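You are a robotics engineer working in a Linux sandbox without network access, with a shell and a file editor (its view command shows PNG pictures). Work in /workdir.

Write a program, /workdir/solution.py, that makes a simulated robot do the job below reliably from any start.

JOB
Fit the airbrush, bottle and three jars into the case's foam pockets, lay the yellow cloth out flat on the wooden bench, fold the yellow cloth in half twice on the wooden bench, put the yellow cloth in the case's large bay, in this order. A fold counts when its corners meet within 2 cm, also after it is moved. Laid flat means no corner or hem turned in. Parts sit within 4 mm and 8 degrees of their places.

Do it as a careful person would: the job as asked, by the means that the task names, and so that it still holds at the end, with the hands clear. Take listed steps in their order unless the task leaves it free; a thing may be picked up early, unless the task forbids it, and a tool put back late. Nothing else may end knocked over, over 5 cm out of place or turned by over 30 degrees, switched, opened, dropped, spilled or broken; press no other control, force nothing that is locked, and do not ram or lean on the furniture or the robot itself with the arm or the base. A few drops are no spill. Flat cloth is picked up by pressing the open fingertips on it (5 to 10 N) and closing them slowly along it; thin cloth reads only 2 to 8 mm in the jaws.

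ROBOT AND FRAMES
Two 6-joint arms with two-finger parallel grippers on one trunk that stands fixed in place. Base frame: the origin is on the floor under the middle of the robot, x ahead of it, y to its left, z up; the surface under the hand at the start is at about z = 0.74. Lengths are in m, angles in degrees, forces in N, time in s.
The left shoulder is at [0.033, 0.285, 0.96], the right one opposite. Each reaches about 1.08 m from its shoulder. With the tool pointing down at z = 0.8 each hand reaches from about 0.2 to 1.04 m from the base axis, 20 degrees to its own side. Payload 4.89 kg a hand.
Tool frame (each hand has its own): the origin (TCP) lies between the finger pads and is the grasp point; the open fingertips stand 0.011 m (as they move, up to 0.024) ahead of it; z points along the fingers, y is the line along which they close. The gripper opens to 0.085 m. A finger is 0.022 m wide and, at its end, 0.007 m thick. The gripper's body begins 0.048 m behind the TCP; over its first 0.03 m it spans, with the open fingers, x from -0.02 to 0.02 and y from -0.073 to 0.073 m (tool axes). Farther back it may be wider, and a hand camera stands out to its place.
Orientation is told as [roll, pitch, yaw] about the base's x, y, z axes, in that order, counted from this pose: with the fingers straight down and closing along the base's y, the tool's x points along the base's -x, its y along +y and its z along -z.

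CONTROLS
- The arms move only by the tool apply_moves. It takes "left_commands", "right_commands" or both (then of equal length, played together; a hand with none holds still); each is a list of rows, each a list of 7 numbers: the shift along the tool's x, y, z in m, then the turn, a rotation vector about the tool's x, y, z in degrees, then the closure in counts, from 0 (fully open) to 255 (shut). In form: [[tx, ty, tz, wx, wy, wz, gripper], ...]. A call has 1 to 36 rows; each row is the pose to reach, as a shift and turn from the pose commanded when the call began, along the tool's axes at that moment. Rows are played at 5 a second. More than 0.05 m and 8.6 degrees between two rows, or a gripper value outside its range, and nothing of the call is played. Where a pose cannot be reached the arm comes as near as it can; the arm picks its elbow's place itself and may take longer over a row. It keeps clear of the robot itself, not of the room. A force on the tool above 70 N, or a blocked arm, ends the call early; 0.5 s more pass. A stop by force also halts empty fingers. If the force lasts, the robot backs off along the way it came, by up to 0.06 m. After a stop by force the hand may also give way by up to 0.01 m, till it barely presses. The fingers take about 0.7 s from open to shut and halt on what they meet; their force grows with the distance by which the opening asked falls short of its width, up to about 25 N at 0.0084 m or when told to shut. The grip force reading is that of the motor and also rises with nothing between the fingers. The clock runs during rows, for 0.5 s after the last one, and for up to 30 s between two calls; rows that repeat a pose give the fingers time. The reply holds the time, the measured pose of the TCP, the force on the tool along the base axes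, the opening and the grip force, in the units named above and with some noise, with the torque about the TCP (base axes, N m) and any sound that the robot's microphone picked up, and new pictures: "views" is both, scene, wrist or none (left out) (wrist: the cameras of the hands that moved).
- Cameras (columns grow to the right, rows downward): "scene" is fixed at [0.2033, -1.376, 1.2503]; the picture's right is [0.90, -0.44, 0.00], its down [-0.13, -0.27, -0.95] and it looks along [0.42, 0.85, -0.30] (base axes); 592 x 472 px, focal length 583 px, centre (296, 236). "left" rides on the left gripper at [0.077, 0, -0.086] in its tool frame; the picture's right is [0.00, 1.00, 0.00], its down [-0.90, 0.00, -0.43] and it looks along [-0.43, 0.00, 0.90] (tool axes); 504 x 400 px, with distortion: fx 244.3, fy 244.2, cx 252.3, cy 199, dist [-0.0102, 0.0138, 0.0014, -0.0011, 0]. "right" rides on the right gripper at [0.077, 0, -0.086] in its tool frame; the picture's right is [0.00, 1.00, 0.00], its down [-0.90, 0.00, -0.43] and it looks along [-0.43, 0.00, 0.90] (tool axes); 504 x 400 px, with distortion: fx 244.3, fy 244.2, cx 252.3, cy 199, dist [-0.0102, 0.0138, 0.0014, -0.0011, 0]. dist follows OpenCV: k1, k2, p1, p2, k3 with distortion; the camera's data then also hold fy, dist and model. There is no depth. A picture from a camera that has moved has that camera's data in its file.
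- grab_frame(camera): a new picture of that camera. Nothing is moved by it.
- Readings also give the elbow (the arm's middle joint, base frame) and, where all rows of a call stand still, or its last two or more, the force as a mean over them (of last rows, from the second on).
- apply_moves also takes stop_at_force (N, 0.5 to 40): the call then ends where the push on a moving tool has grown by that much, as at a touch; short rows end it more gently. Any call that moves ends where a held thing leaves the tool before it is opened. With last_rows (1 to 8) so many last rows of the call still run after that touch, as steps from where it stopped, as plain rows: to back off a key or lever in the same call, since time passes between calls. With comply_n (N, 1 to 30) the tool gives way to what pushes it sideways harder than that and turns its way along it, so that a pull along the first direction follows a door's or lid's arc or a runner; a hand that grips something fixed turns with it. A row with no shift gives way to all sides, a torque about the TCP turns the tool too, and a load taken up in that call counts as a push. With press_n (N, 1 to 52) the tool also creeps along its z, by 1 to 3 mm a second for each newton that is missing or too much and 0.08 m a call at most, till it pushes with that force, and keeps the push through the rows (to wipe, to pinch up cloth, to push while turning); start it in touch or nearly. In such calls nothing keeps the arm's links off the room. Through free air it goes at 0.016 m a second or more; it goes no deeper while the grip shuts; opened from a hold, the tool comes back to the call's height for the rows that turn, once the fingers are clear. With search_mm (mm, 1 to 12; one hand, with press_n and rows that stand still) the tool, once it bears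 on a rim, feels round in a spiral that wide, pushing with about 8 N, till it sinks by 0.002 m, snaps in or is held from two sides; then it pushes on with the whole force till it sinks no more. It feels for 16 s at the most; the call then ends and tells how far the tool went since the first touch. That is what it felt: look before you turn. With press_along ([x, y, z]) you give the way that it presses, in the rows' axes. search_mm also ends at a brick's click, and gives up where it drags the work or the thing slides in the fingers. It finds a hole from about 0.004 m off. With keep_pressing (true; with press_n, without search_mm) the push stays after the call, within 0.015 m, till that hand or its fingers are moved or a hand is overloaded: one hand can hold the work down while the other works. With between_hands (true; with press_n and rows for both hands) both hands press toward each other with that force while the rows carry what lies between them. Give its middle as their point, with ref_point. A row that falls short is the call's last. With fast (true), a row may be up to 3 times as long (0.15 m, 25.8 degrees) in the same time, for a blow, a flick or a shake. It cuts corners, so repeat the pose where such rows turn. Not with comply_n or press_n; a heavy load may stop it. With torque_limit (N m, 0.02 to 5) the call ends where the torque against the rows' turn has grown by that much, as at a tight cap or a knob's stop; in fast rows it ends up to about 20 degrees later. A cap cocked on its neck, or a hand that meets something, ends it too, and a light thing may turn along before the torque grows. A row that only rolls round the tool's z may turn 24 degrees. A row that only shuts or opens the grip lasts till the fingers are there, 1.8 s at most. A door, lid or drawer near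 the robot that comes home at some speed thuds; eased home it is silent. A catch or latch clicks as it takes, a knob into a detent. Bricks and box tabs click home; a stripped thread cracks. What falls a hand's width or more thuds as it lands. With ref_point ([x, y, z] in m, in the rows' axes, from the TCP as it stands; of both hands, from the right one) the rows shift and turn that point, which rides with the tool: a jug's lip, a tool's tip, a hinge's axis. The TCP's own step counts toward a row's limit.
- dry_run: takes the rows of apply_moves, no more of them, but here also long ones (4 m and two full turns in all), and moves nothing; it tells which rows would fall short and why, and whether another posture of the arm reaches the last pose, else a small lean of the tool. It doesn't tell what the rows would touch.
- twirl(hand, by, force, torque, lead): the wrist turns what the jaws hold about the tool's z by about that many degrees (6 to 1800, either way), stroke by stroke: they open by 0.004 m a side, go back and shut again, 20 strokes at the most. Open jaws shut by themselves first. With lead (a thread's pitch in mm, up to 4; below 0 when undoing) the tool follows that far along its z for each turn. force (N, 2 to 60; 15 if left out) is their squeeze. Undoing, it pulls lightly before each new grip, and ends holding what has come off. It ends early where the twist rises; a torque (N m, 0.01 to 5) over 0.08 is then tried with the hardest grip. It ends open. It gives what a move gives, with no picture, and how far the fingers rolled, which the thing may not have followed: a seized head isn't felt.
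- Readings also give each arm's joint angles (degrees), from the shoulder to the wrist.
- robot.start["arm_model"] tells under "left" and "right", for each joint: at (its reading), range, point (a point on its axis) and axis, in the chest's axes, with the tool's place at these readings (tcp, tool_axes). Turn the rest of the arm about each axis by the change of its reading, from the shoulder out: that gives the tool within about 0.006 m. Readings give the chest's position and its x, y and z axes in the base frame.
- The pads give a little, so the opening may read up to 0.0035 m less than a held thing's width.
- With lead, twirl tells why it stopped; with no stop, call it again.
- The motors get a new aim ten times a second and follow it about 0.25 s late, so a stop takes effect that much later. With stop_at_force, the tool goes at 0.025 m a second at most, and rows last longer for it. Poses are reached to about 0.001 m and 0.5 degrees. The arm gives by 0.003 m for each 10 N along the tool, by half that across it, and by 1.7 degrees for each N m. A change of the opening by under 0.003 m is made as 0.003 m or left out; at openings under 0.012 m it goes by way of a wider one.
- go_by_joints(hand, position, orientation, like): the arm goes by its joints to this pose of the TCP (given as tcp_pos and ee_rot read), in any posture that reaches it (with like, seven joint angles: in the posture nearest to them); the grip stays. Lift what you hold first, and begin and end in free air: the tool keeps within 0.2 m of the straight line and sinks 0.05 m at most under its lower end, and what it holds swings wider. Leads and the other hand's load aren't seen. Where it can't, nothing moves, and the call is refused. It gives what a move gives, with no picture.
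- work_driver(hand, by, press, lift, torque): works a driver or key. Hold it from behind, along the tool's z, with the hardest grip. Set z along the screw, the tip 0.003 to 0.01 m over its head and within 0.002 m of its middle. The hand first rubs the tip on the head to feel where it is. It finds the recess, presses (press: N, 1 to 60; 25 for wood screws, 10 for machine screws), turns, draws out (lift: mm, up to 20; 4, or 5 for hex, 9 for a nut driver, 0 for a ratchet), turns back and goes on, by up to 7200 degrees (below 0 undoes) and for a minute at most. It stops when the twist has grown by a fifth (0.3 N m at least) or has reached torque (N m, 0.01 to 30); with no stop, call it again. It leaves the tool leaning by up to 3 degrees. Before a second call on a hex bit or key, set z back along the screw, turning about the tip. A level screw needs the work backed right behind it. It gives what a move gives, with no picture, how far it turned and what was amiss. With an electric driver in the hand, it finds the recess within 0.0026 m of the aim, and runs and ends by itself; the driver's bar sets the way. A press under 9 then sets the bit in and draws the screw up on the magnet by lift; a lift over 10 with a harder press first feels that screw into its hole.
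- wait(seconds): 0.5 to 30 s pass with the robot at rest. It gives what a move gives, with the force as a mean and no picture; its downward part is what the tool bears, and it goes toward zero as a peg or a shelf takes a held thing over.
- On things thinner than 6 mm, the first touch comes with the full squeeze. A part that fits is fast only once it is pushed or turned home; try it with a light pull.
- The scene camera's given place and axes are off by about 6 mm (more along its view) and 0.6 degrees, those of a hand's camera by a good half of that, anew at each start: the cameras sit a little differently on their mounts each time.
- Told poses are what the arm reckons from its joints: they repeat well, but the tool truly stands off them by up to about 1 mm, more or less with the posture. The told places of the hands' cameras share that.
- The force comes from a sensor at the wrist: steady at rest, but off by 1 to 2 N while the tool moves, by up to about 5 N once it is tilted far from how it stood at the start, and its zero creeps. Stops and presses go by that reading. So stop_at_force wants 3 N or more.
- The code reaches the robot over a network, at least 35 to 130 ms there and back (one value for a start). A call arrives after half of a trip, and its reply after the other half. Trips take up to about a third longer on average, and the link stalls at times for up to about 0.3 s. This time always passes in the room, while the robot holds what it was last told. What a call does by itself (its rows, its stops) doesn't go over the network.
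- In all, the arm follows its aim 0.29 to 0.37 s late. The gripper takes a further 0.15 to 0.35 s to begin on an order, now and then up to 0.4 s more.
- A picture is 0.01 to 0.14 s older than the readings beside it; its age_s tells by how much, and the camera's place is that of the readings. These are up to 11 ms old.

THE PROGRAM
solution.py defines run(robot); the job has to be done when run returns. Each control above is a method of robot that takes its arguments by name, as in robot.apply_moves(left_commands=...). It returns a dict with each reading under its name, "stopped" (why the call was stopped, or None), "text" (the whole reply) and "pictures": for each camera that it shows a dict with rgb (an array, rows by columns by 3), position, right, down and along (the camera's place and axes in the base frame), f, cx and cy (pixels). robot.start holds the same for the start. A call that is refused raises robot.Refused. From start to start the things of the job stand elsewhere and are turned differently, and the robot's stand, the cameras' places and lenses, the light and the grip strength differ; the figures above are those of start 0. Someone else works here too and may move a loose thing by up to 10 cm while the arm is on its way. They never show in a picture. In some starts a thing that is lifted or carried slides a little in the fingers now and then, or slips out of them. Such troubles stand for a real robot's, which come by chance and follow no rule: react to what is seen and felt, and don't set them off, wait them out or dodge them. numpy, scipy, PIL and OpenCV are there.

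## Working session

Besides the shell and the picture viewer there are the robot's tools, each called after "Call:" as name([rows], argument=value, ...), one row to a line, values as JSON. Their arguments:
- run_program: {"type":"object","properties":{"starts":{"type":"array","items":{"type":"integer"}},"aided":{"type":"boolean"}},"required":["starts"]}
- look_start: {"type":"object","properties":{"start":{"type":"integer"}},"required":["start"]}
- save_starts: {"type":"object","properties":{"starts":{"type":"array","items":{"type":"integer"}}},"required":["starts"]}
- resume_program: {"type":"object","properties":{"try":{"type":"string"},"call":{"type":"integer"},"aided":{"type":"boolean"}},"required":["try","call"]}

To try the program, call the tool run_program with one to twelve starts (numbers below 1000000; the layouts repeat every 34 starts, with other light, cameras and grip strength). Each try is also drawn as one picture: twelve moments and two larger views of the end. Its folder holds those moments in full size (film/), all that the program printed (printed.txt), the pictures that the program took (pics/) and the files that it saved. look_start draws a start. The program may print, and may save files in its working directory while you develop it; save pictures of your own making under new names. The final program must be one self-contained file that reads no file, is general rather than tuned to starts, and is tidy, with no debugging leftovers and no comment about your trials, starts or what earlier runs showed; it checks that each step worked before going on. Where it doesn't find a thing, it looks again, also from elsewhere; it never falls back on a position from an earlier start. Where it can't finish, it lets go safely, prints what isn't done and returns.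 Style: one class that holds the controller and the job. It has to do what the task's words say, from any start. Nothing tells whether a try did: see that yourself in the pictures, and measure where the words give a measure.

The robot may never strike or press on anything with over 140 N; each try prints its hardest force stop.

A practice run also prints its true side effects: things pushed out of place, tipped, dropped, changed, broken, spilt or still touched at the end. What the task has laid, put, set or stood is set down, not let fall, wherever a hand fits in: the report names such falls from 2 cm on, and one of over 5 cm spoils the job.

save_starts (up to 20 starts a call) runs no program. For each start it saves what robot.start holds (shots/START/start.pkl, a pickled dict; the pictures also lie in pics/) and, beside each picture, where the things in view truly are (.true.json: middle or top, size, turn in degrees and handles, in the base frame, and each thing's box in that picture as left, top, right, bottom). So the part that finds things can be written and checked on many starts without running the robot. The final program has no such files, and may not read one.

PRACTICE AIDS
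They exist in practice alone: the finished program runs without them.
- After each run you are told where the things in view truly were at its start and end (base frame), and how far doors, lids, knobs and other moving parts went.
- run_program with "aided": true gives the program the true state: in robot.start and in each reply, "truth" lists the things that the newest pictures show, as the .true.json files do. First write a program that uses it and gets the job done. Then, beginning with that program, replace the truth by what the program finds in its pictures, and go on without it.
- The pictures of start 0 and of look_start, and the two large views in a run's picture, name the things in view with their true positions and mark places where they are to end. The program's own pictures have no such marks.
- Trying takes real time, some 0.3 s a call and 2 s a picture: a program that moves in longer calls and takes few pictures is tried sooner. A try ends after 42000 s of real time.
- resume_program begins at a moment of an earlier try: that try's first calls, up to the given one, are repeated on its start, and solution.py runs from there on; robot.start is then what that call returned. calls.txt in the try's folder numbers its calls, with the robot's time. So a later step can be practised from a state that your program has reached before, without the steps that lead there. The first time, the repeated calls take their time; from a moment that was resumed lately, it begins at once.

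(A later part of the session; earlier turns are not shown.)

```bash
cd /workdir; cat src/70_air.py src/09_shape.py src/10_class.py
```

```text
    # ------------------------------------------------------------------ the cloth in the air

    def side_poses(self, hand, point, pitches):
        """Headings and axes in which a hand may come at a hanging point, the easiest first."""
        ahead = heading(point - self.arms[hand].base)
        for swing, pitch in itertools.product((0, 15, -15, 30, -30, 45, 60), pitches):
            course = ahead - self.side(hand) * swing
            yield toward(course), tool(0, pitch, course)

    def side_room(self, hand, p, R, margin=4.0):
        """The same as room, for a hand that points sideways, whose wrist also has to keep off the robot's body."""
        arm = self.arms[hand]
        return min(self.room(hand, p, R, margin), norm((p - arm.hand * R[:, 2] - arm.base)[:2]) - 0.255)

    def station(self, holder):
        """A place high over free bench to hang the cloth, and a pose from which the other hand sees it there."""
        hand = OTHER[holder]
        grid = self.bench_grid(0.02)
        grid = grid[self.within_reach(holder, grid, 0.36, 0.69) & self.within_reach(hand, grid, 0.55, 0.9)]
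        merit = (np.minimum(self.free(grid, 0.02), 0.14) + np.minimum(self.free(grid, 0.05, edge=False), 0.17)
                 - 0.15 * np.abs(grid[:, 1] + 0.1 * self.side(hand)) - 0.05 * self.within_reach(hand, grid, 0.0, 0.64))
        for spot in grid[np.argsort(-merit)]:
            place = spot + HANG_HEIGHT * UP
            if self.room(holder, place, tool(yaw=-90 * self.side(holder)), margin=3.0) < 0:
                continue
            for course, R in self.side_poses(hand, place, (-62, -52)):
                p = spot + 0.22 * UP - 0.29 * course - R @ CAMERA_PLACE
                if self.room(hand, p, R) > 0.02:
                    return place, (p, R)
        raise Trouble("there is no room to hang the cloth up")

    def keep_hold(self, hands):
        if not all(self.opening(hand) > HOLDS_CLOTH for hand in hands):
            raise Trouble("the cloth has slipped out of the jaws")

    def find_tip(self, holder):
        """Hangs the cloth up and spins it before the other hand's camera; gives its lowest corner in the holder's axes."""
        hand = OTHER[holder]
        place, viewpoint = self.station(holder)
        spins = [tool(yaw=heading(place - self.arms[holder].base) - self.side(holder) * spin) for spin in (145, 100, 55, 10)]
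        p, R = self.pose(hand)
        self.closure[hand] = 0
        ways = [{holder: [self.pose(holder), (place, spins[0])], hand: [(p + [0, 0.05 * self.side(hand), 0], R), *via, viewpoint]}
                for via in ([], [(viewpoint[0], upright(viewpoint[1]))])]
        self.move(max(ways, key=lambda way: self.leeway(self.plan(way, 0.22)) > 0), turn_speed=42)
        self.cloth_at = at_height(place, self.top)
        for drop in (0.0, 0.11, 0.2):
            self.go(holder, place - drop * UP, spins[0])
            self.rest(1.0)
            self.keep_hold([holder])
            views = [in_tool_axes(self.look(hand), self.pose(holder))]
            if (yellow(views[0]) & views[0].seen).sum() > 4500:
                break
        for R in spins[1:]:
            self.go(holder, place - drop * UP, R, turn_speed=42)
            self.keep_hold([holder])
            views.append(in_tool_axes(self.look(hand), self.pose(holder)))
        tip = hanging_tip(views, 0.022)
        if tip is None or not 0.12 < tip.length < 0.5:
            raise Trouble("the hanging cloth isn't to be seen")
        return tip

    def take_tip(self, holder, tip):
        """The free hand comes at the hanging corner edge-on and takes it by its faces; False where it misses."""
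        hand, p = OTHER[holder], self.pose(holder)[0]
        best = None
        for order, (course, axes) in enumerate(self.side_poses(hand, p, (-70, -60))):
            for way, height, away in itertools.product((tip.along, -tip.along), (0.14, 0.11, 0.17, 0.22), (0.0, 0.06, 0.12)):
                yaw = heading(course) - heading(TOOL_DOWN @ way)
                place, spun = at_height(p + away * unit(p - self.arms[hand].base), self.top + height + tip.grip[2]), tool(yaw=yaw)
                target = place + spun @ tip.grip
                before = target - 0.095 * course
                gap = min(self.room(holder, place, spun, margin=2.0), self.room(hand, target, axes), self.side_room(hand, before, axes, margin=6.0))
                merit = (min(gap, 0.02) - 2e-4 * order - 5e-5 * abs(wrap(yaw + 90 * self.side(holder))) - 0.1 * max(way @ tip.grip, 0)
                         - 0.03 * away)
                if best is None or merit > best[0]:
                    best = (merit, place, spun, target, before, axes)
        _, place, spun, target, before, axes = best
        self.move({holder: [(place, spun)], hand: [(before, axes)]}, turn_speed=40)
        self.rest(1.0)
        self.go(hand, target, axes, speed=0.12)
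        self.jaws([hand], 0.0, rows=2)
        if self.opening(hand) > HOLDS_CLOTH:
            return True
        self.jaws([hand], FULL_OPENING)
        self.go(hand, before)
        return False

    def level_hands(self, low, goals):
        """Swings the hand that holds the lower end up round the other one, till both are at their goals."""
        high = OTHER[low]
        start = {hand: self.pose(hand) for hand in HANDS}
        first, last = start[low][0] - start[high][0], goals[low][0] - goals[high][0]
        ways = {hand: self.between(hand, start[hand], goals[hand])[0] for hand in HANDS}
        targets = {hand: [] for hand in HANDS}
        for t in (0.25, 0.5, 0.75, 1.0):
            p, R = ways[high](t)
            line = unit(unit(first) * np.cos(t * np.pi / 2) + unit(last) * np.sin(t * np.pi / 2))
            targets[high].append((p, R))
            targets[low].append((p + line * (norm(first) + t * (norm(last) - norm(first)) - 0.02 * np.sin(t * np.pi)),
                                 ways[low](t)[1]))
        return self.move(targets, speed=0.2, turn_speed=42)

    def abreast(self, middle, span):
        """Both hands side by side and pointing down, their cameras outward."""
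        return {hand: (middle + [0, self.side(hand) * span / 2, 0], tool(yaw=-90 * self.side(hand))) for hand in HANDS}

    def span(self):
        return norm(self.pose("left")[0] - self.pose("right")[0])

    def stretch(self):
        """Draws the cloth taut between the hands, gently."""
        for rows in (9, 8, 8, 8):
            self.keep_hold(HANDS)
            (p, R), span = self.pose("left"), self.span()
            self.play({"left": [(p, R)] * rows}, press_n=3, press_along=[float(v) for v in R.T @ unit(p - self.pose("right")[0])])
            if self.span() < span + 0.012:
                break
        self.keep_hold(HANDS)

    def find_diagonal(self, holder):
        """Passes the hanging cloth from hand to hand, by its lowest corner, till the hands hold two opposite corners."""
        by_corner = False
        for _ in range(7):
            tip = self.find_tip(holder)
            if self.take_tip(holder, tip):
                self.level_hands(OTHER[holder], self.abreast(self.cloth_at + 0.38 * UP, max(self.span() - 0.025, 0.17)))
                if by_corner and tip.length > 0.38 and min(map(self.opening, HANDS)) > HOLDS_CLOTH:
                    return self.stretch()
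                if self.opening(OTHER[holder]) > HOLDS_CLOTH:
                    self.jaws([holder], FULL_OPENING, rows=2)
                    holder, by_corner = OTHER[holder], True
        raise Trouble("the cloth's corners weren't found")

def yellowness(view):
    """How much of each pixel the yellow cloth fills, from 0 to 1."""
    mask, pale = yellow(view) & view.seen, 1 - np.exp(view.blue)
    if mask.sum() < 100:
        return np.zeros(mask.shape)
    return np.maximum(np.clip(pale / np.median(pale[mask]), 0, 1) * grown(mask, 2), ~grown(~mask, 2))


def cloth_shape(views, z, around, reach=0.33):
    """The cloth's outline on a level, near a place; None where the views don't show it.

    The rim's points are in order; those that border on what is hidden aren't sure."""
    grid = np.stack(np.mgrid[-reach:reach:SHAPE_STEP, -reach:reach:SHAPE_STEP, 0:1], axis=-1)[:, :, 0] + at_height(around, 0)
    level = from_above(views, yellowness, z, grid)
    found = patches(np.nan_to_num(level) > 0.5, 0.001 / SHAPE_STEP ** 2)
    if not found:
        return None
    mask = ndimage.binary_fill_holes(found[0])
    column, row = max(cv2.findContours(mask.astype(np.uint8), cv2.RETR_EXTERNAL, cv2.CHAIN_APPROX_NONE)[0], key=len)[:, 0].T
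    hidden = grown(np.pad(np.isnan(level), 1, constant_values=True), 3)[1:-1, 1:-1]
    rim = ndimage.gaussian_filter1d(grid[row, column], 0.8, axis=0, mode="wrap")
    return Record(rim=rim, sure=~hidden[row, column], inner=grid[mask], middle=grid[mask].mean(axis=0), area=mask.sum() * SHAPE_STEP ** 2,
                  shade=lambda points: np.log(from_above(views, lambda view: view.light, z, points)))


def tips(shape):
    """The outline's pointed places: each with its direction, its angle, and how straight its two sides are."""
    rim, count = shape.rim, len(shape.rim)
    near, far = (int(length / SHAPE_STEP / 1.1) for length in (0.008, 0.04))
    before, after = np.roll(rim, far, axis=0) - rim, np.roll(rim, -far, axis=0) - rim
    bulge = np.cross(before, after)[:, 2] * np.sign(np.cross(rim - shape.middle, before)[:, 2].sum())
    angle = np.degrees(np.arctan2(bulge, (before * after).sum(axis=1))) % 360 + 1e-6 * np.arange(count)
    found = []
    for k in np.flatnonzero((angle < 135) & (angle == ndimage.minimum_filter1d(angle, 2 * far + 1, mode="wrap")) & shape.sure):
        sides = [rim[(k + way * np.arange(near, far + near)) % count] for way in (-1, 1)]
        ways = [unit(side[-4:].mean(axis=0) - side[:4].mean(axis=0)) for side in sides]
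        crooked = max(np.abs(np.cross(side - side.mean(axis=0), way)[:, 2]).max() for side, way in zip(sides, ways))
        crossing = meet([side.mean(axis=0) for side in sides], ways)[0]
        blunt = float(np.linalg.norm(rim - crossing, axis=1).min())
        found.append(Record(p=crossing if blunt < 0.008 else rim[k], out=-unit(ways[0] + ways[1]), angle=degrees_between(*ways),
                            flaw=blunt + 2 * crooked))
    return found


def bounds(shape):
    """The rectangle that the outline follows best: its middle, axes and size, and how far the outline strays from it."""
    points = shape.rim[shape.sure]
    middle, size, yaw = cv2.minAreaRect((1000 * shape.rim[:, :2]).astype(np.float32))
    box = lambda x: box_at(x[:2], x[2], x[3:], 0)
    x = optimize.least_squares(lambda x: outside(box(x), points), [*np.divide(middle, 1000), yaw, *np.divide(size, 1000)],
                               loss="soft_l1", f_scale=0.001, x_scale=[1, 1, 300, 1, 1]).x
    axes, strays = turn(UP, x[2]), outside(box(x), points)
    corners = at_height(x, 0) + np.array([(1, 1, 0), (-1, 1, 0), (-1, -1, 0), (1, -1, 0)]) * [x[3], x[4], 0] / 2 @ axes.T
    return Record(middle=at_height(x, 0), axes=axes, size=x[3:] + SHAPE_STEP, corners=corners, excess=float(strays.max()), lack=float(-strays.min()),
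                  blunt=np.linalg.norm(points - corners[:, None], axis=2).min(axis=1))


def nearest_side(box, way):
    """The direction from a rectangle's middle to the side that lies most that way, and how far off that side is."""
    k = int(np.argmax(np.abs(way @ box.axes[:, :2])))
    return box.axes[:, k] * np.sign(way @ box.axes[:, k]), box.size[k] / 2


def hanging_tip(views, rise):
    """The lowest corner of hanging cloth, from views all round in axes whose z points down; None where they don't show it.

    Gives its length, the place to take it so far above its tip, and the level direction in which it lies there."""
    masks = [(patches(yellow(view) & view.seen, 1500) or [None])[0] for view in views]
    if any(mask is None for mask in masks):
        return None
    sights = [rays(view, np.argwhere(mask)[:, ::-1]) for view, mask in zip(views, masks)]
    origins = np.array([view.origin for view in views])
    lowest = np.array([unit(d[d[:, 2] > d[:, 2].max() - 0.005].mean(axis=0)) for d in sights])
    misses = lambda p: np.linalg.norm(np.cross(p - origins, lowest), axis=1)
    groups = [list(group) for size in (2, 3, 4) for group in itertools.combinations(range(len(views)), size)]
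    tip = min((meet(origins[group], lowest[group])[0] for group in groups), key=lambda p: np.minimum(misses(p), 0.009).sum() + 0.1 * misses(p).sum())
    across, middles, widths = [], [], []
    for origin, d in zip(origins, sights):
        ahead = unit((tip - origin) * [1, 1, 0])
        points = origin + d * ((tip - origin) @ ahead / (d @ ahead))[:, None] - tip
        across.append(np.cross(UP, ahead))
        band = np.append(points[(np.abs(points[:, 2] + rise) < 0.002) & (np.abs(points @ across[-1]) < 0.06)] @ across[-1], 0)
        middles.append((band.max() + band.min()) / 2)
        widths.append(np.ptp(band))
    x, y, _ = np.transpose(across)
    _, even, odd = np.linalg.lstsq(np.c_[np.ones(len(x)), x * x - y * y, 2 * x * y], np.square(widths), rcond=None)[0]
    return Record(length=tip[2], grip=tip + np.linalg.lstsq(across, middles, rcond=None)[0] - rise * UP,
                  along=toward(heading([even, odd]) / 2), miss=float(np.sort(misses(tip))[-2]))


def roughness(tip):
    return tip.flaw + 2e-4 * abs(tip.angle - 90)


def sides(shape):
    """The outline's sides from corner to corner, each with how far it is from being one whole, flat hem."""
    found = []
    for a, b in itertools.combinations(tips(shape), 2):
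        length, line = norm(a.p - b.p), unit(b.p - a.p)
        if 0.25 < length < 0.36 and 55 < degrees_between(a.out, b.out) < 125:
            inward = np.cross(UP, line) * np.sign(np.cross(UP, line) @ (shape.middle - a.p))
            along, inside = ((shape.rim - a.p) @ np.transpose([line, inward])).T
            bow = np.abs(inside[(np.abs(along - length / 2) < length / 2 - 0.03) & (inside < 0.07)]).max(initial=0)
            band = a.p + np.moveaxis(np.mgrid[0.008:length - 0.008:0.003, 0.006:0.045:0.003], 0, -1) @ [line, inward]
            steps = np.abs(np.diff(ndimage.gaussian_filter(shape.shade(band), [2, 0.6]), axis=1))
            ruffle = np.nan_to_num(steps, nan=0.02).max(axis=1).mean()
            fault = (max(abs(length - 0.334) - 0.004, 0) + 0.3 * max(ruffle - 0.017, 0) + 0.3 * max(bow - 0.004, 0)
                     + sum(max(tip.flaw - 0.006, 0) + 4e-4 * max(abs(tip.angle - 90) - 4, 0) for tip in (a, b)))
            found.append(Record(ends=(a, b), middle=(a.p + b.p) / 2, inward=inward, length=length, fault=fault))
    return found


def crossings(shape, point, way):
    """Where a line through a point crosses the outline, ahead and behind."""
    near = shape.rim[np.abs((shape.rim - point) @ np.cross(UP, way)) < 0.012]
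    offsets = (near - point) @ way
    return point + np.outer([np.median(np.append(offsets[side * offsets > 0], 0)) for side in (1, -1)], way)


def neat(shape, folds, slack):
    """Whether the outline is that of the cloth lying flat, or folded so many times; slack widens what is let pass."""
    box = bounds(shape)
    off = np.sort(box.size) / (CLOTH_SIDE * np.array([(1, 1), (0.5, 1), (0.5, 0.5)][folds]) + 0.004) - 1
    if folds:
        return bool(off.max() < 0.042 * slack and off.min() > -0.058 * slack and max(box.excess, box.lack) < 0.014 * slack)
    return bool(off.max() < 0.035 * slack and off.min() > -0.028 * slack and max(box.excess, box.lack) < 0.008 * slack and box.blunt.max() < 0.011 * slack)


def rim_of(corners):
    """Points round a level polygon, and a few within it."""
    corners = np.c_[corners, np.zeros(len(corners))]
    return np.vstack([corners, (corners + corners.mean(axis=0)) / 2, along_lines(np.stack([corners, np.roll(corners, -1, axis=0)], axis=1), 0.03)[0]])


def oblong(behind, length, width):
    return rim_of([(-behind, width / 2), (-behind, -width / 2), (length - behind, -width / 2), (length - behind, width / 2)])


def squared(pose, line):
    """A pose turned about the vertical, the shorter way, till its jaws close square to a line."""
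    return pose[0], turn(UP, wrap(2 * (heading(line) - heading(pose[1][:, 0]))) / 2) @ pose[1]


def moved(stands, shift):
    return {hand: (p + shift, R) for hand, (p, R) in stands.items()}


def on_edge(edge, R, out, lean, opening=0.0):
    """The pose of a hand that is leaned toward out, with the end of its other side's pad at edge."""
    axes = turn(np.cross(UP, out), lean) @ R
    return edge - axes @ [0, -np.sign(R[:, 1] @ out) * opening / 2, finger_reach(opening)], axes


class Job:
    """The robot's controller and the job that it does."""

    def __init__(self, robot):
        self.robot = robot
        self.reading = dict(robot.start)
        self.closure = {hand: 0 for hand in HANDS}
        self.mount = {camera: np.zeros(6) for camera in HANDS + ("scene",)}
        self.wood = {}
        self.top = 0.74
        self.bench = Record(near=-9.0, far=9.0, right=-9.0, left=9.0)
        self.boxes = {}
        self.heap = None
        self.case = None
        self.parts = []
        self.packed = set()
        self.held_width = 0.0
        self.homes = {}
        self.cloth_at = None
        self.bitten = []
        self.holding = None
        self.led = np.zeros(3)
        self.tugs = 2
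        self.drawn = []
        self.share = 0.0
        self.arms = {}
        for hand in HANDS:
            self.measure_arm(hand)
```

```bash
cd /workdir; cat src/30_motion.py src/40_look.py src/60_space.py
```

```text
    # ------------------------------------------------------------------ motion

    def pose(self, hand):
        return np.array(self.reading[hand + "_tcp_pos"], float), tool(*self.reading[hand + "_ee_rot"])

    def opening(self, hand):
        return float(self.reading[hand + "_gripper_width"])

    def force(self, hand):
        return np.array(self.reading[hand + "_ft_force"], float)

    def between(self, hand, start, end):
        """The straight way from one pose to another, rolling the wrist the way that its range allows."""
        (p0, R0), (p1, R1) = start, end
        local = R0.T @ R1
        axis = np.cross(UP, local[:, 2])
        swing = unit(axis) * np.degrees(np.arctan2(norm(axis), local[2, 2]))
        twist = heading((Rotation.from_rotvec(-swing, degrees=True).as_matrix() @ local)[:, 0])
        place = lambda t, roll: (p0 + t * (p1 - p0),
                                 R0 @ Rotation.from_rotvec(t * swing, degrees=True).as_matrix() @ turn(UP, t * roll))
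        postures = [self.posture(hand, *place(t, twist)) for t in np.linspace(0, 1, 9)]
        rolls = np.array([q.joints[5] for q in postures if q is not None])
        if len(rolls) > 1:
            extra = (rolls[-1] - rolls[0]) - wrap(np.diff(rolls)).sum()
            twist += 360.0 * round(extra / 360.0) * self.arms[hand].sign[5]
        return (lambda t: place(t, twist)), norm(p1 - p0), norm(swing), abs(twist)

    def plan(self, targets, speed, turn_speed=38.0):
        """Poses, row by row, that take the hands through their waypoints together, easing in and out."""
        legs = {}
        for hand, points in targets.items():
            points = [self.pose(hand)] + list(points)
            legs[hand] = [self.between(hand, a, b) for a, b in zip(points, points[1:])]
        count = max(len(leg) for leg in legs.values())
        lasts = [max(max(leg[k][1] / speed, np.hypot(leg[k][2], leg[k][3]) / turn_speed, 1e-4)
                     for leg in legs.values() if k < len(leg)) for k in range(count)]
        ends = np.concatenate([[0], np.cumsum(lasts)])
        steps = int(np.ceil(ends[-1] * 5))
        pace = np.array([0.5] + [1.0] * (steps - 1) + [0.5, 0.15]) if steps > 1 else np.array([0.8, 0.2])
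        rows = {hand: [] for hand in targets}
        for moment in np.cumsum(pace) / pace.sum() * ends[-1]:
            k = int(min(np.searchsorted(ends, moment, side="right") - 1, count - 1))
            for hand, leg in legs.items():
                rows[hand].append(leg[k][0](min((moment - ends[k]) / lasts[k], 1.0)) if k < len(leg) else leg[-1][0](1.0))
        return rows

    def play(self, poses, closures=None, **options):
        """Plays rows of absolute poses; True where all of them were played."""
        total = len(next(iter(poses.values())))
        calls = int(np.ceil(total / 36))
        origin = {hand: self.pose(hand) for hand in poses}
        for chunk in np.array_split(np.arange(total), calls):
            commands = {}
            for hand, rows in poses.items():
                p0, R0 = origin[hand]
                grips = (closures or {}).get(hand) or [self.closure[hand]] * total
                commands[hand + "_commands"] = [
                    [*map(float, R0.T @ (rows[k][0] - p0)),
                     *map(float, Rotation.from_matrix(R0.T @ rows[k][1]).as_rotvec(degrees=True)), int(grips[k])]
                    for k in chunk]
                origin[hand] = rows[chunk[-1]]
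                self.closure[hand] = int(grips[chunk[-1]])
            reply = self.robot.apply_moves(**commands, **options)
            self.reading.update(reply)
            if reply["stopped"] or "out of reach" in reply["text"]:
                return False
        return True

    def move(self, targets, speed=0.22, opening=None, turn_speed=38.0, **options):
        """Takes each hand in targets through its list of poses; the jaws go to the opening on the way."""
        if opening is not None:
            for hand in targets:
                self.closure[hand] = self.counts(opening)
        return self.play(self.plan(targets, speed, turn_speed), **options)

    def through(self, steps, **options):
        """Takes the hands through steps, each of which has a pose for every one of them."""
        return self.move(per_hand(steps), **options)

    def hurry(self, targets, **options):
        """A brisk move, for empty hands in free air."""
        return self.move(targets, speed=0.38, turn_speed=70.0, fast=True, **options)

    def travel(self, goals, brisk=False, **options):
        """Takes the hands to their goals by the first of a few ways that keeps clear of everything."""
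        raised = lambda pose, z: (at_height(pose[0], max(pose[0][2], self.top + z)), pose[1])
        ways = [[{hand: [goal] for hand, goal in goals.items()}]]
        for z in (0.18, 0.3):
            ways.append([{hand: [raised(self.pose(hand), z), raised(goal, z), goal] for hand, goal in goals.items()}])
        ways.append([{hand: [raised(self.pose(hand), 0.18), self.park(hand), raised(goal, 0.18), goal]
                      for hand, goal in goals.items()}])
        best = None
        for way in ways:
            least = self.leeway(self.plan(way[0], 0.22))
            if best is None or least > best[0] + 0.003:
                best = (least, way[0])
            if least > 0.012:
                break
        return self.hurry(best[1], **options) if brisk else self.move(best[1], **options)

    def park(self, hand):
        x, y, yaw = {"left": (0.42, 0.42, -45), "right": (0.4, -0.56, 20)}[hand]
        return np.array([x, y, self.top + 0.28]), tool(yaw=yaw)

    @staticmethod
    def side(hand):
        return 1 if hand == "left" else -1

    def idle(self):
        return [hand for hand in HANDS if hand != self.holding]

    def others_parked(self, poses):
        """The poses, and the parking place for an idle hand that has none."""
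        return {**{hand: self.park(hand) for hand in self.idle()}, **poses}

    def come(self, poses, opening):
        """Brings empty hands to their poses from above."""
        self.rise(self.idle())
        self.closure.update({hand: self.counts(opening) for hand in poses})
        over = {hand: (at_height(p, max(p[2], self.top + CLEAR_HEIGHT)), R) for hand, (p, R) in poses.items()}
        self.travel(self.others_parked(over), brisk=True)
        if any(over[hand][0][2] > poses[hand][0][2] + 0.001 for hand in poses):
            self.move({hand: [pose] for hand, pose in poses.items()}, speed=0.09)

    def rise(self, hands):
        """Takes hands straight up, till they are clear of all that is on the bench."""
        low = [hand for hand in hands if self.pose(hand)[0][2] < self.top + CLEAR_HEIGHT - 0.005]
        if low:
            self.move({hand: [(at_height(self.pose(hand)[0], self.top + CLEAR_HEIGHT), self.pose(hand)[1])] for hand in low}, speed=0.15)

    def go(self, hand, p=None, R=None, **options):
        here, axes = self.pose(hand)
        return self.move({hand: [(here if p is None else np.asarray(p, float), axes if R is None else R)]}, **options)

    def shift(self, hands, by, **options):
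        return self.move({hand: [(self.pose(hand)[0] + by, self.pose(hand)[1])] for hand in hands}, **options)

    @staticmethod
    def counts(opening):
        return int(round(np.clip(255 * (1 - opening / FULL_OPENING), 0, 255)))

    def jaws(self, hands, opening, rows=1, **options):
        """Takes the jaws to an opening, over so many rows."""
        closures = {hand: [round(c) for c in np.linspace(self.closure[hand], self.counts(opening), rows + 1)[1:]]
                    for hand in hands}
        return self.play({hand: [self.pose(hand)] * rows for hand in hands}, closures, **options)

    def put_down(self):
        """Sets down whatever the hands hold, where they are, and takes them clear."""
        self.rest()
        hands = [hand for hand in HANDS if self.closure[hand] == 255 and self.opening(hand) > HOLDS_CLOTH]
        down_to = lambda z: {hand: [(at_height(self.pose(hand)[0], min(self.pose(hand)[0][2], self.top + z)), self.pose(hand)[1])] for hand in hands}
        if hands:
            self.move(down_to(0.17), speed=0.12)
            self.move(down_to(FINGER_REACH + 0.004), speed=0.025, stop_at_force=5)
            self.jaws(hands, max(map(self.opening, hands)) + 0.025, rows=3)
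        self.holding = None
        self.rise(HANDS)

    def rest(self, seconds=0.5):
        self.reading.update(self.robot.wait(seconds=seconds))

    # ------------------------------------------------------------------ looking

    def look(self, camera):
        """A new view, with the camera's place corrected and the robot marked as hiding what is behind it."""
        self.rest()
        view = remounted(as_view(self.robot.grab_frame(camera=camera)["pictures"][camera]), self.mount[camera])
        round_one = np.vstack([RING[::3], 0.7 * (RING[::3] + UP), 0.7 * (RING[::3] - UP), UP, -UP])
        for hand in HANDS:
            p, R = self.pose(hand)
            hide(view, [p + body @ R.T for body in gripper_bodies(self.opening(hand))])
            balls = self.outline(hand, p, R, margin=-2.0)
            if hand != camera and balls is not None:
                hide(view, [ball[:3] + 1.15 * ball[3] * round_one for ball in balls[:-3]])
        return add_colours(view, self.wood[camera]) if camera in self.wood else view

    def sweep(self, stops, height):
        """Views from both hands' cameras; each stop gives how far ahead they stand and how far to the side each does."""
        self.rise(HANDS)
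        views = []
        for x, *sides in stops:
            self.travel({hand: (np.array([x, min(y, self.bench.left - 0.16), self.top + height]), tool()) for hand, y in zip(HANDS, sides)},
                        brisk=True, opening=FULL_OPENING)
            views += [self.look(hand) for hand in HANDS]
        return views

    def calibrate(self):
        """Finds how the hands' cameras sit on their mounts, and how they show the wood."""
        told = [in_tool_axes(as_view(self.robot.start["pictures"][hand]), self.pose(hand)) for hand in HANDS]
        views = self.sweep(SURVEY_STOPS[:0:-1], SURVEY_HEIGHT)
        for k, hand in enumerate(HANDS):
            self.mount[hand] = mount_error([told[k]] + [Record(**{**vars(told[k]), "rgb": view.rgb}) for view in views[k::2]])[0]
            self.wood[hand] = wood_colour(views[k::2], self.top)
        self.wood["scene"] = wood_colour([self.look("scene")], self.top)

    def survey(self):
        """Maps the bench and the larger things on it; gives the views."""
        views = self.sweep(SURVEY_STOPS, SURVEY_HEIGHT)
        self.bench = find_bench(views, self.top)
        grid = self.bench.grid
        wood = np.nan_to_num(from_above(views, lambda view: tinted(view, "wood"), self.top, grid)) > 0.55
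        self.bench.bare = MAP_STEP * ndimage.distance_transform_edt(np.pad(closed(wood, 1), 1))[1:-1, 1:-1]
        self.heap = find_heap(views, yellow, self.top, 0.075, grid)
        found = {"board": find_board(views, self.top, grid),
                 "shirt": find_heap(views, lambda view: tinted(view, "teal"), self.top, 0.052, grid)}
        self.boxes.update({name: box for name, box in found.items() if box})
        self.cloth_at = at_height(self.heap.middle, self.top) if self.heap else None
        guess = spot_case(views, self.top, grid)
        if guess is not None:
            self.note_case(views, guess, (6, 4, 2, 2))
        self.homes = {**{name: box.middle for name, box in self.boxes.items()}, **self.homes}
        return views

    def note_case(self, views, guess, *tries):
        """Measures the case's place, given a guess; False where the views don't show it there."""
        (x, y, yaw), share = max((fit_case(views, self.top, guess, reaches) for reaches in tries), key=lambda fit: fit[1])
        if share > CASE_SHARE:
            self.case = np.array([x, y, self.top]), turn(UP, yaw)
            self.boxes["case"] = box_at((x, y), yaw, CASE_SIZE, self.top + CASE_SIZE[2])
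        return share > CASE_SHARE

    def check_case(self, views, covering=()):
        """Measures the case anew in close views, leaving out what parts cover."""
        views = [Record(**{**vars(view), "seen": view.seen.copy()}) for view in views]
        for view in views:
            hide(view, [body for part in [*covering, *self.packed_parts()] for body in part_bodies(part)])
        return self.note_case(views, [*self.case[0][:2], heading(self.case[1][:, 0])], (3, 2, 2), (6, 3, 2), (12, 6, 3, 2))

    def over(self, point, height, aheads, unlike=()):
        """The idle hand that looks at a point best, and its poses for that, with the fingers so far beyond the point.

        The camera is kept off the sides from which it has looked already."""
        best = None
        for lean, hand, yaw in itertools.product((0, 14, 26), self.idle(), range(-180, 180, 30)):
            frame = at_height(point, self.top), turn(np.cross(UP, [0.3, 0, 0] - at_height(point, 0)), lean)
            poses = [placed(frame, ((height - self.top + 0.001 * lean) * UP + ahead * toward(yaw), tool(yaw=yaw))) for ahead in aheads]
            gap = min(min(self.room(hand, *pose), self.apart(self.others_parked({hand: pose}))) for pose in poses)
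            merit = (min(gap, 0.015) - 3e-4 * lean - 0.004 * norm(point - self.arms[hand].base)
                     - 1e-5 * degrees_between(poses[0][1][:, 0], self.pose(hand)[1][:, 0])
                     - 0.006 * sum(degrees_between(poses[0][1][:, 0], side) < 75 for side in unlike))
            if best is None or merit > best[0]:
                best = (merit, gap, hand, poses)
        if best[1] < 0:
            raise Trouble("a place is out of the cameras' reach")
        return best[2:]

    def close_up(self, point, height):
        hand, poses = self.over(point, height, (0.06, -0.04))
        self.come({hand: poses[0]}, FULL_OPENING)
        views = [self.look(hand)]
        self.move({hand: poses[1:]}, speed=0.12)
        return views + [self.look(hand)]

    def see_cloth(self, height=0.41, looks=3):
        """The cloth's outline, from as many views as it takes to show all of it."""
        views, sides = [], []
        for _ in range(looks):
            hand, (pose,) = self.over(self.cloth_at, self.top + height, (-0.01,), sides)
            self.come({hand: pose}, FULL_OPENING)
            views.append(self.look(hand))
            sides.append(pose[1][:, 0])
            shape = cloth_shape(views, self.ground(self.cloth_at, -0.004) + 0.002, self.cloth_at)
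            if shape is None or shape.sure.mean() < 0.1:
                self.cloth_at = None
                raise Trouble("the cloth isn't where it was")
            self.cloth_at = at_height(shape.middle, self.top)
            if shape.sure.all():
                break
        return shape

    # ------------------------------------------------------------------ room on the bench

    def free(self, points, lowest=0.0, edge=True):
        """Level distance of points from the bench's ends and from all that stands higher than so much on it."""
        x, y = points[..., 0], points[..., 1]
        gaps = [self.bench.far - x, self.bench.left - y, y - self.bench.right] + [x - self.bench.near] * edge
        return np.min(gaps + [outside(box, points) for box in self.boxes.values() if box.top > self.top + lowest], axis=0)

    def free_map(self, lowest=0.0, edge=True):
        """The same as free, as a function that is quick for very many points."""
        table = self.free(np.moveaxis(np.mgrid[0:1.3:0.003, -0.9:0.9:0.003], 0, -1), lowest, edge)
        return lambda points: table[tuple(np.moveaxis(np.clip(np.rint((points[..., :2] + [0, 0.9]) / 0.003), 0, np.array(table.shape) - 1).astype(int), -1, 0))]

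    def bench_grid(self, step):
        x, y = np.mgrid[max(self.bench.near, 0.3):1.0:step, -0.45:0.55:step]
        return np.column_stack([x.ravel(), y.ravel(), np.full(x.size, self.top)])

    def within_reach(self, hand, points, nearest=0.33, farthest=0.88):
        span = np.linalg.norm((points - self.arms[hand].base)[..., :2], axis=-1)
        return (span > nearest) & (span < farthest)

    def note_packed(self):
        self.boxes.update({index: part_box(self.place_of(index)) for index in self.packed})

    def push(self, name, away):
        """Slides the board or the case a little, square to its sides; the case is pushed from within its bay."""
        box = self.boxes[name]
        axes = turn(UP, box.yaw)
        side = int(np.argmax(np.abs(away @ axes)))
        way = axes[:, side] * np.sign(away @ axes[:, side])
        distance = min(MOST_PUSH - norm(box.middle - self.homes[name]), box.middle[1] - box.half @ np.abs(axes[1, :2]) - self.bench.right)
        if name == "case":
            wall = axes @ BAY_MIDDLE @ way + BAY_SIZE[side] / 2
        else:
            wall = -box.half[side]
        opening = 0.04 if name == "case" else 0.075
        for hand in sorted(HANDS, key=lambda hand: norm(box.middle - self.arms[hand].base)):
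            for grips in self.grip_choices({hand: (box.middle + (wall - 0.021) * way, np.cross(UP, way))}, opening, uneven=0.009):
                p, R = lifted(grips[hand], 0.0025)
                if distance > 0.008 and self.room(hand, p + (0.01 + distance) * way, R) > -0.02:
                    self.come({hand: (p + 0.03 * UP, R)}, opening)
                    self.go(hand, p, speed=0.025, stop_at_force=6)
                    start = self.pose(hand)[0]
                    self.shift([hand], (0.01 + distance) * way, speed=0.02, stop_at_force=25)
                    box.middle = box.middle + max((self.pose(hand)[0] - start) @ way - 0.01, 0) * way
                    self.shift([hand], -0.01 * way, speed=0.05)
                    self.rise([hand])
                    return

    def make_room(self):
        """Widens the space between the board and the case, where the cloth wouldn't lie free in it."""
        self.note_packed()
        grips = self.abreast(np.array([0.55, 0.0, self.top + 0.3]), CLOTH_SIDE - 2 * SIDE_IN)
        for name, other, wanted in (("board", "case", 0.025), ("case", "board", 0.015)):
            lay = self.plan_spread([(grips, 0), (grips, 180)], 0.27)
            if "board" in self.boxes and (lay is None or lay.gap < wanted):
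                self.push(name, self.boxes[name].middle - self.boxes[other].middle)
                self.case = at_height(self.boxes["case"].middle, self.top), self.case[1]
                self.survey()
                self.note_packed()
```

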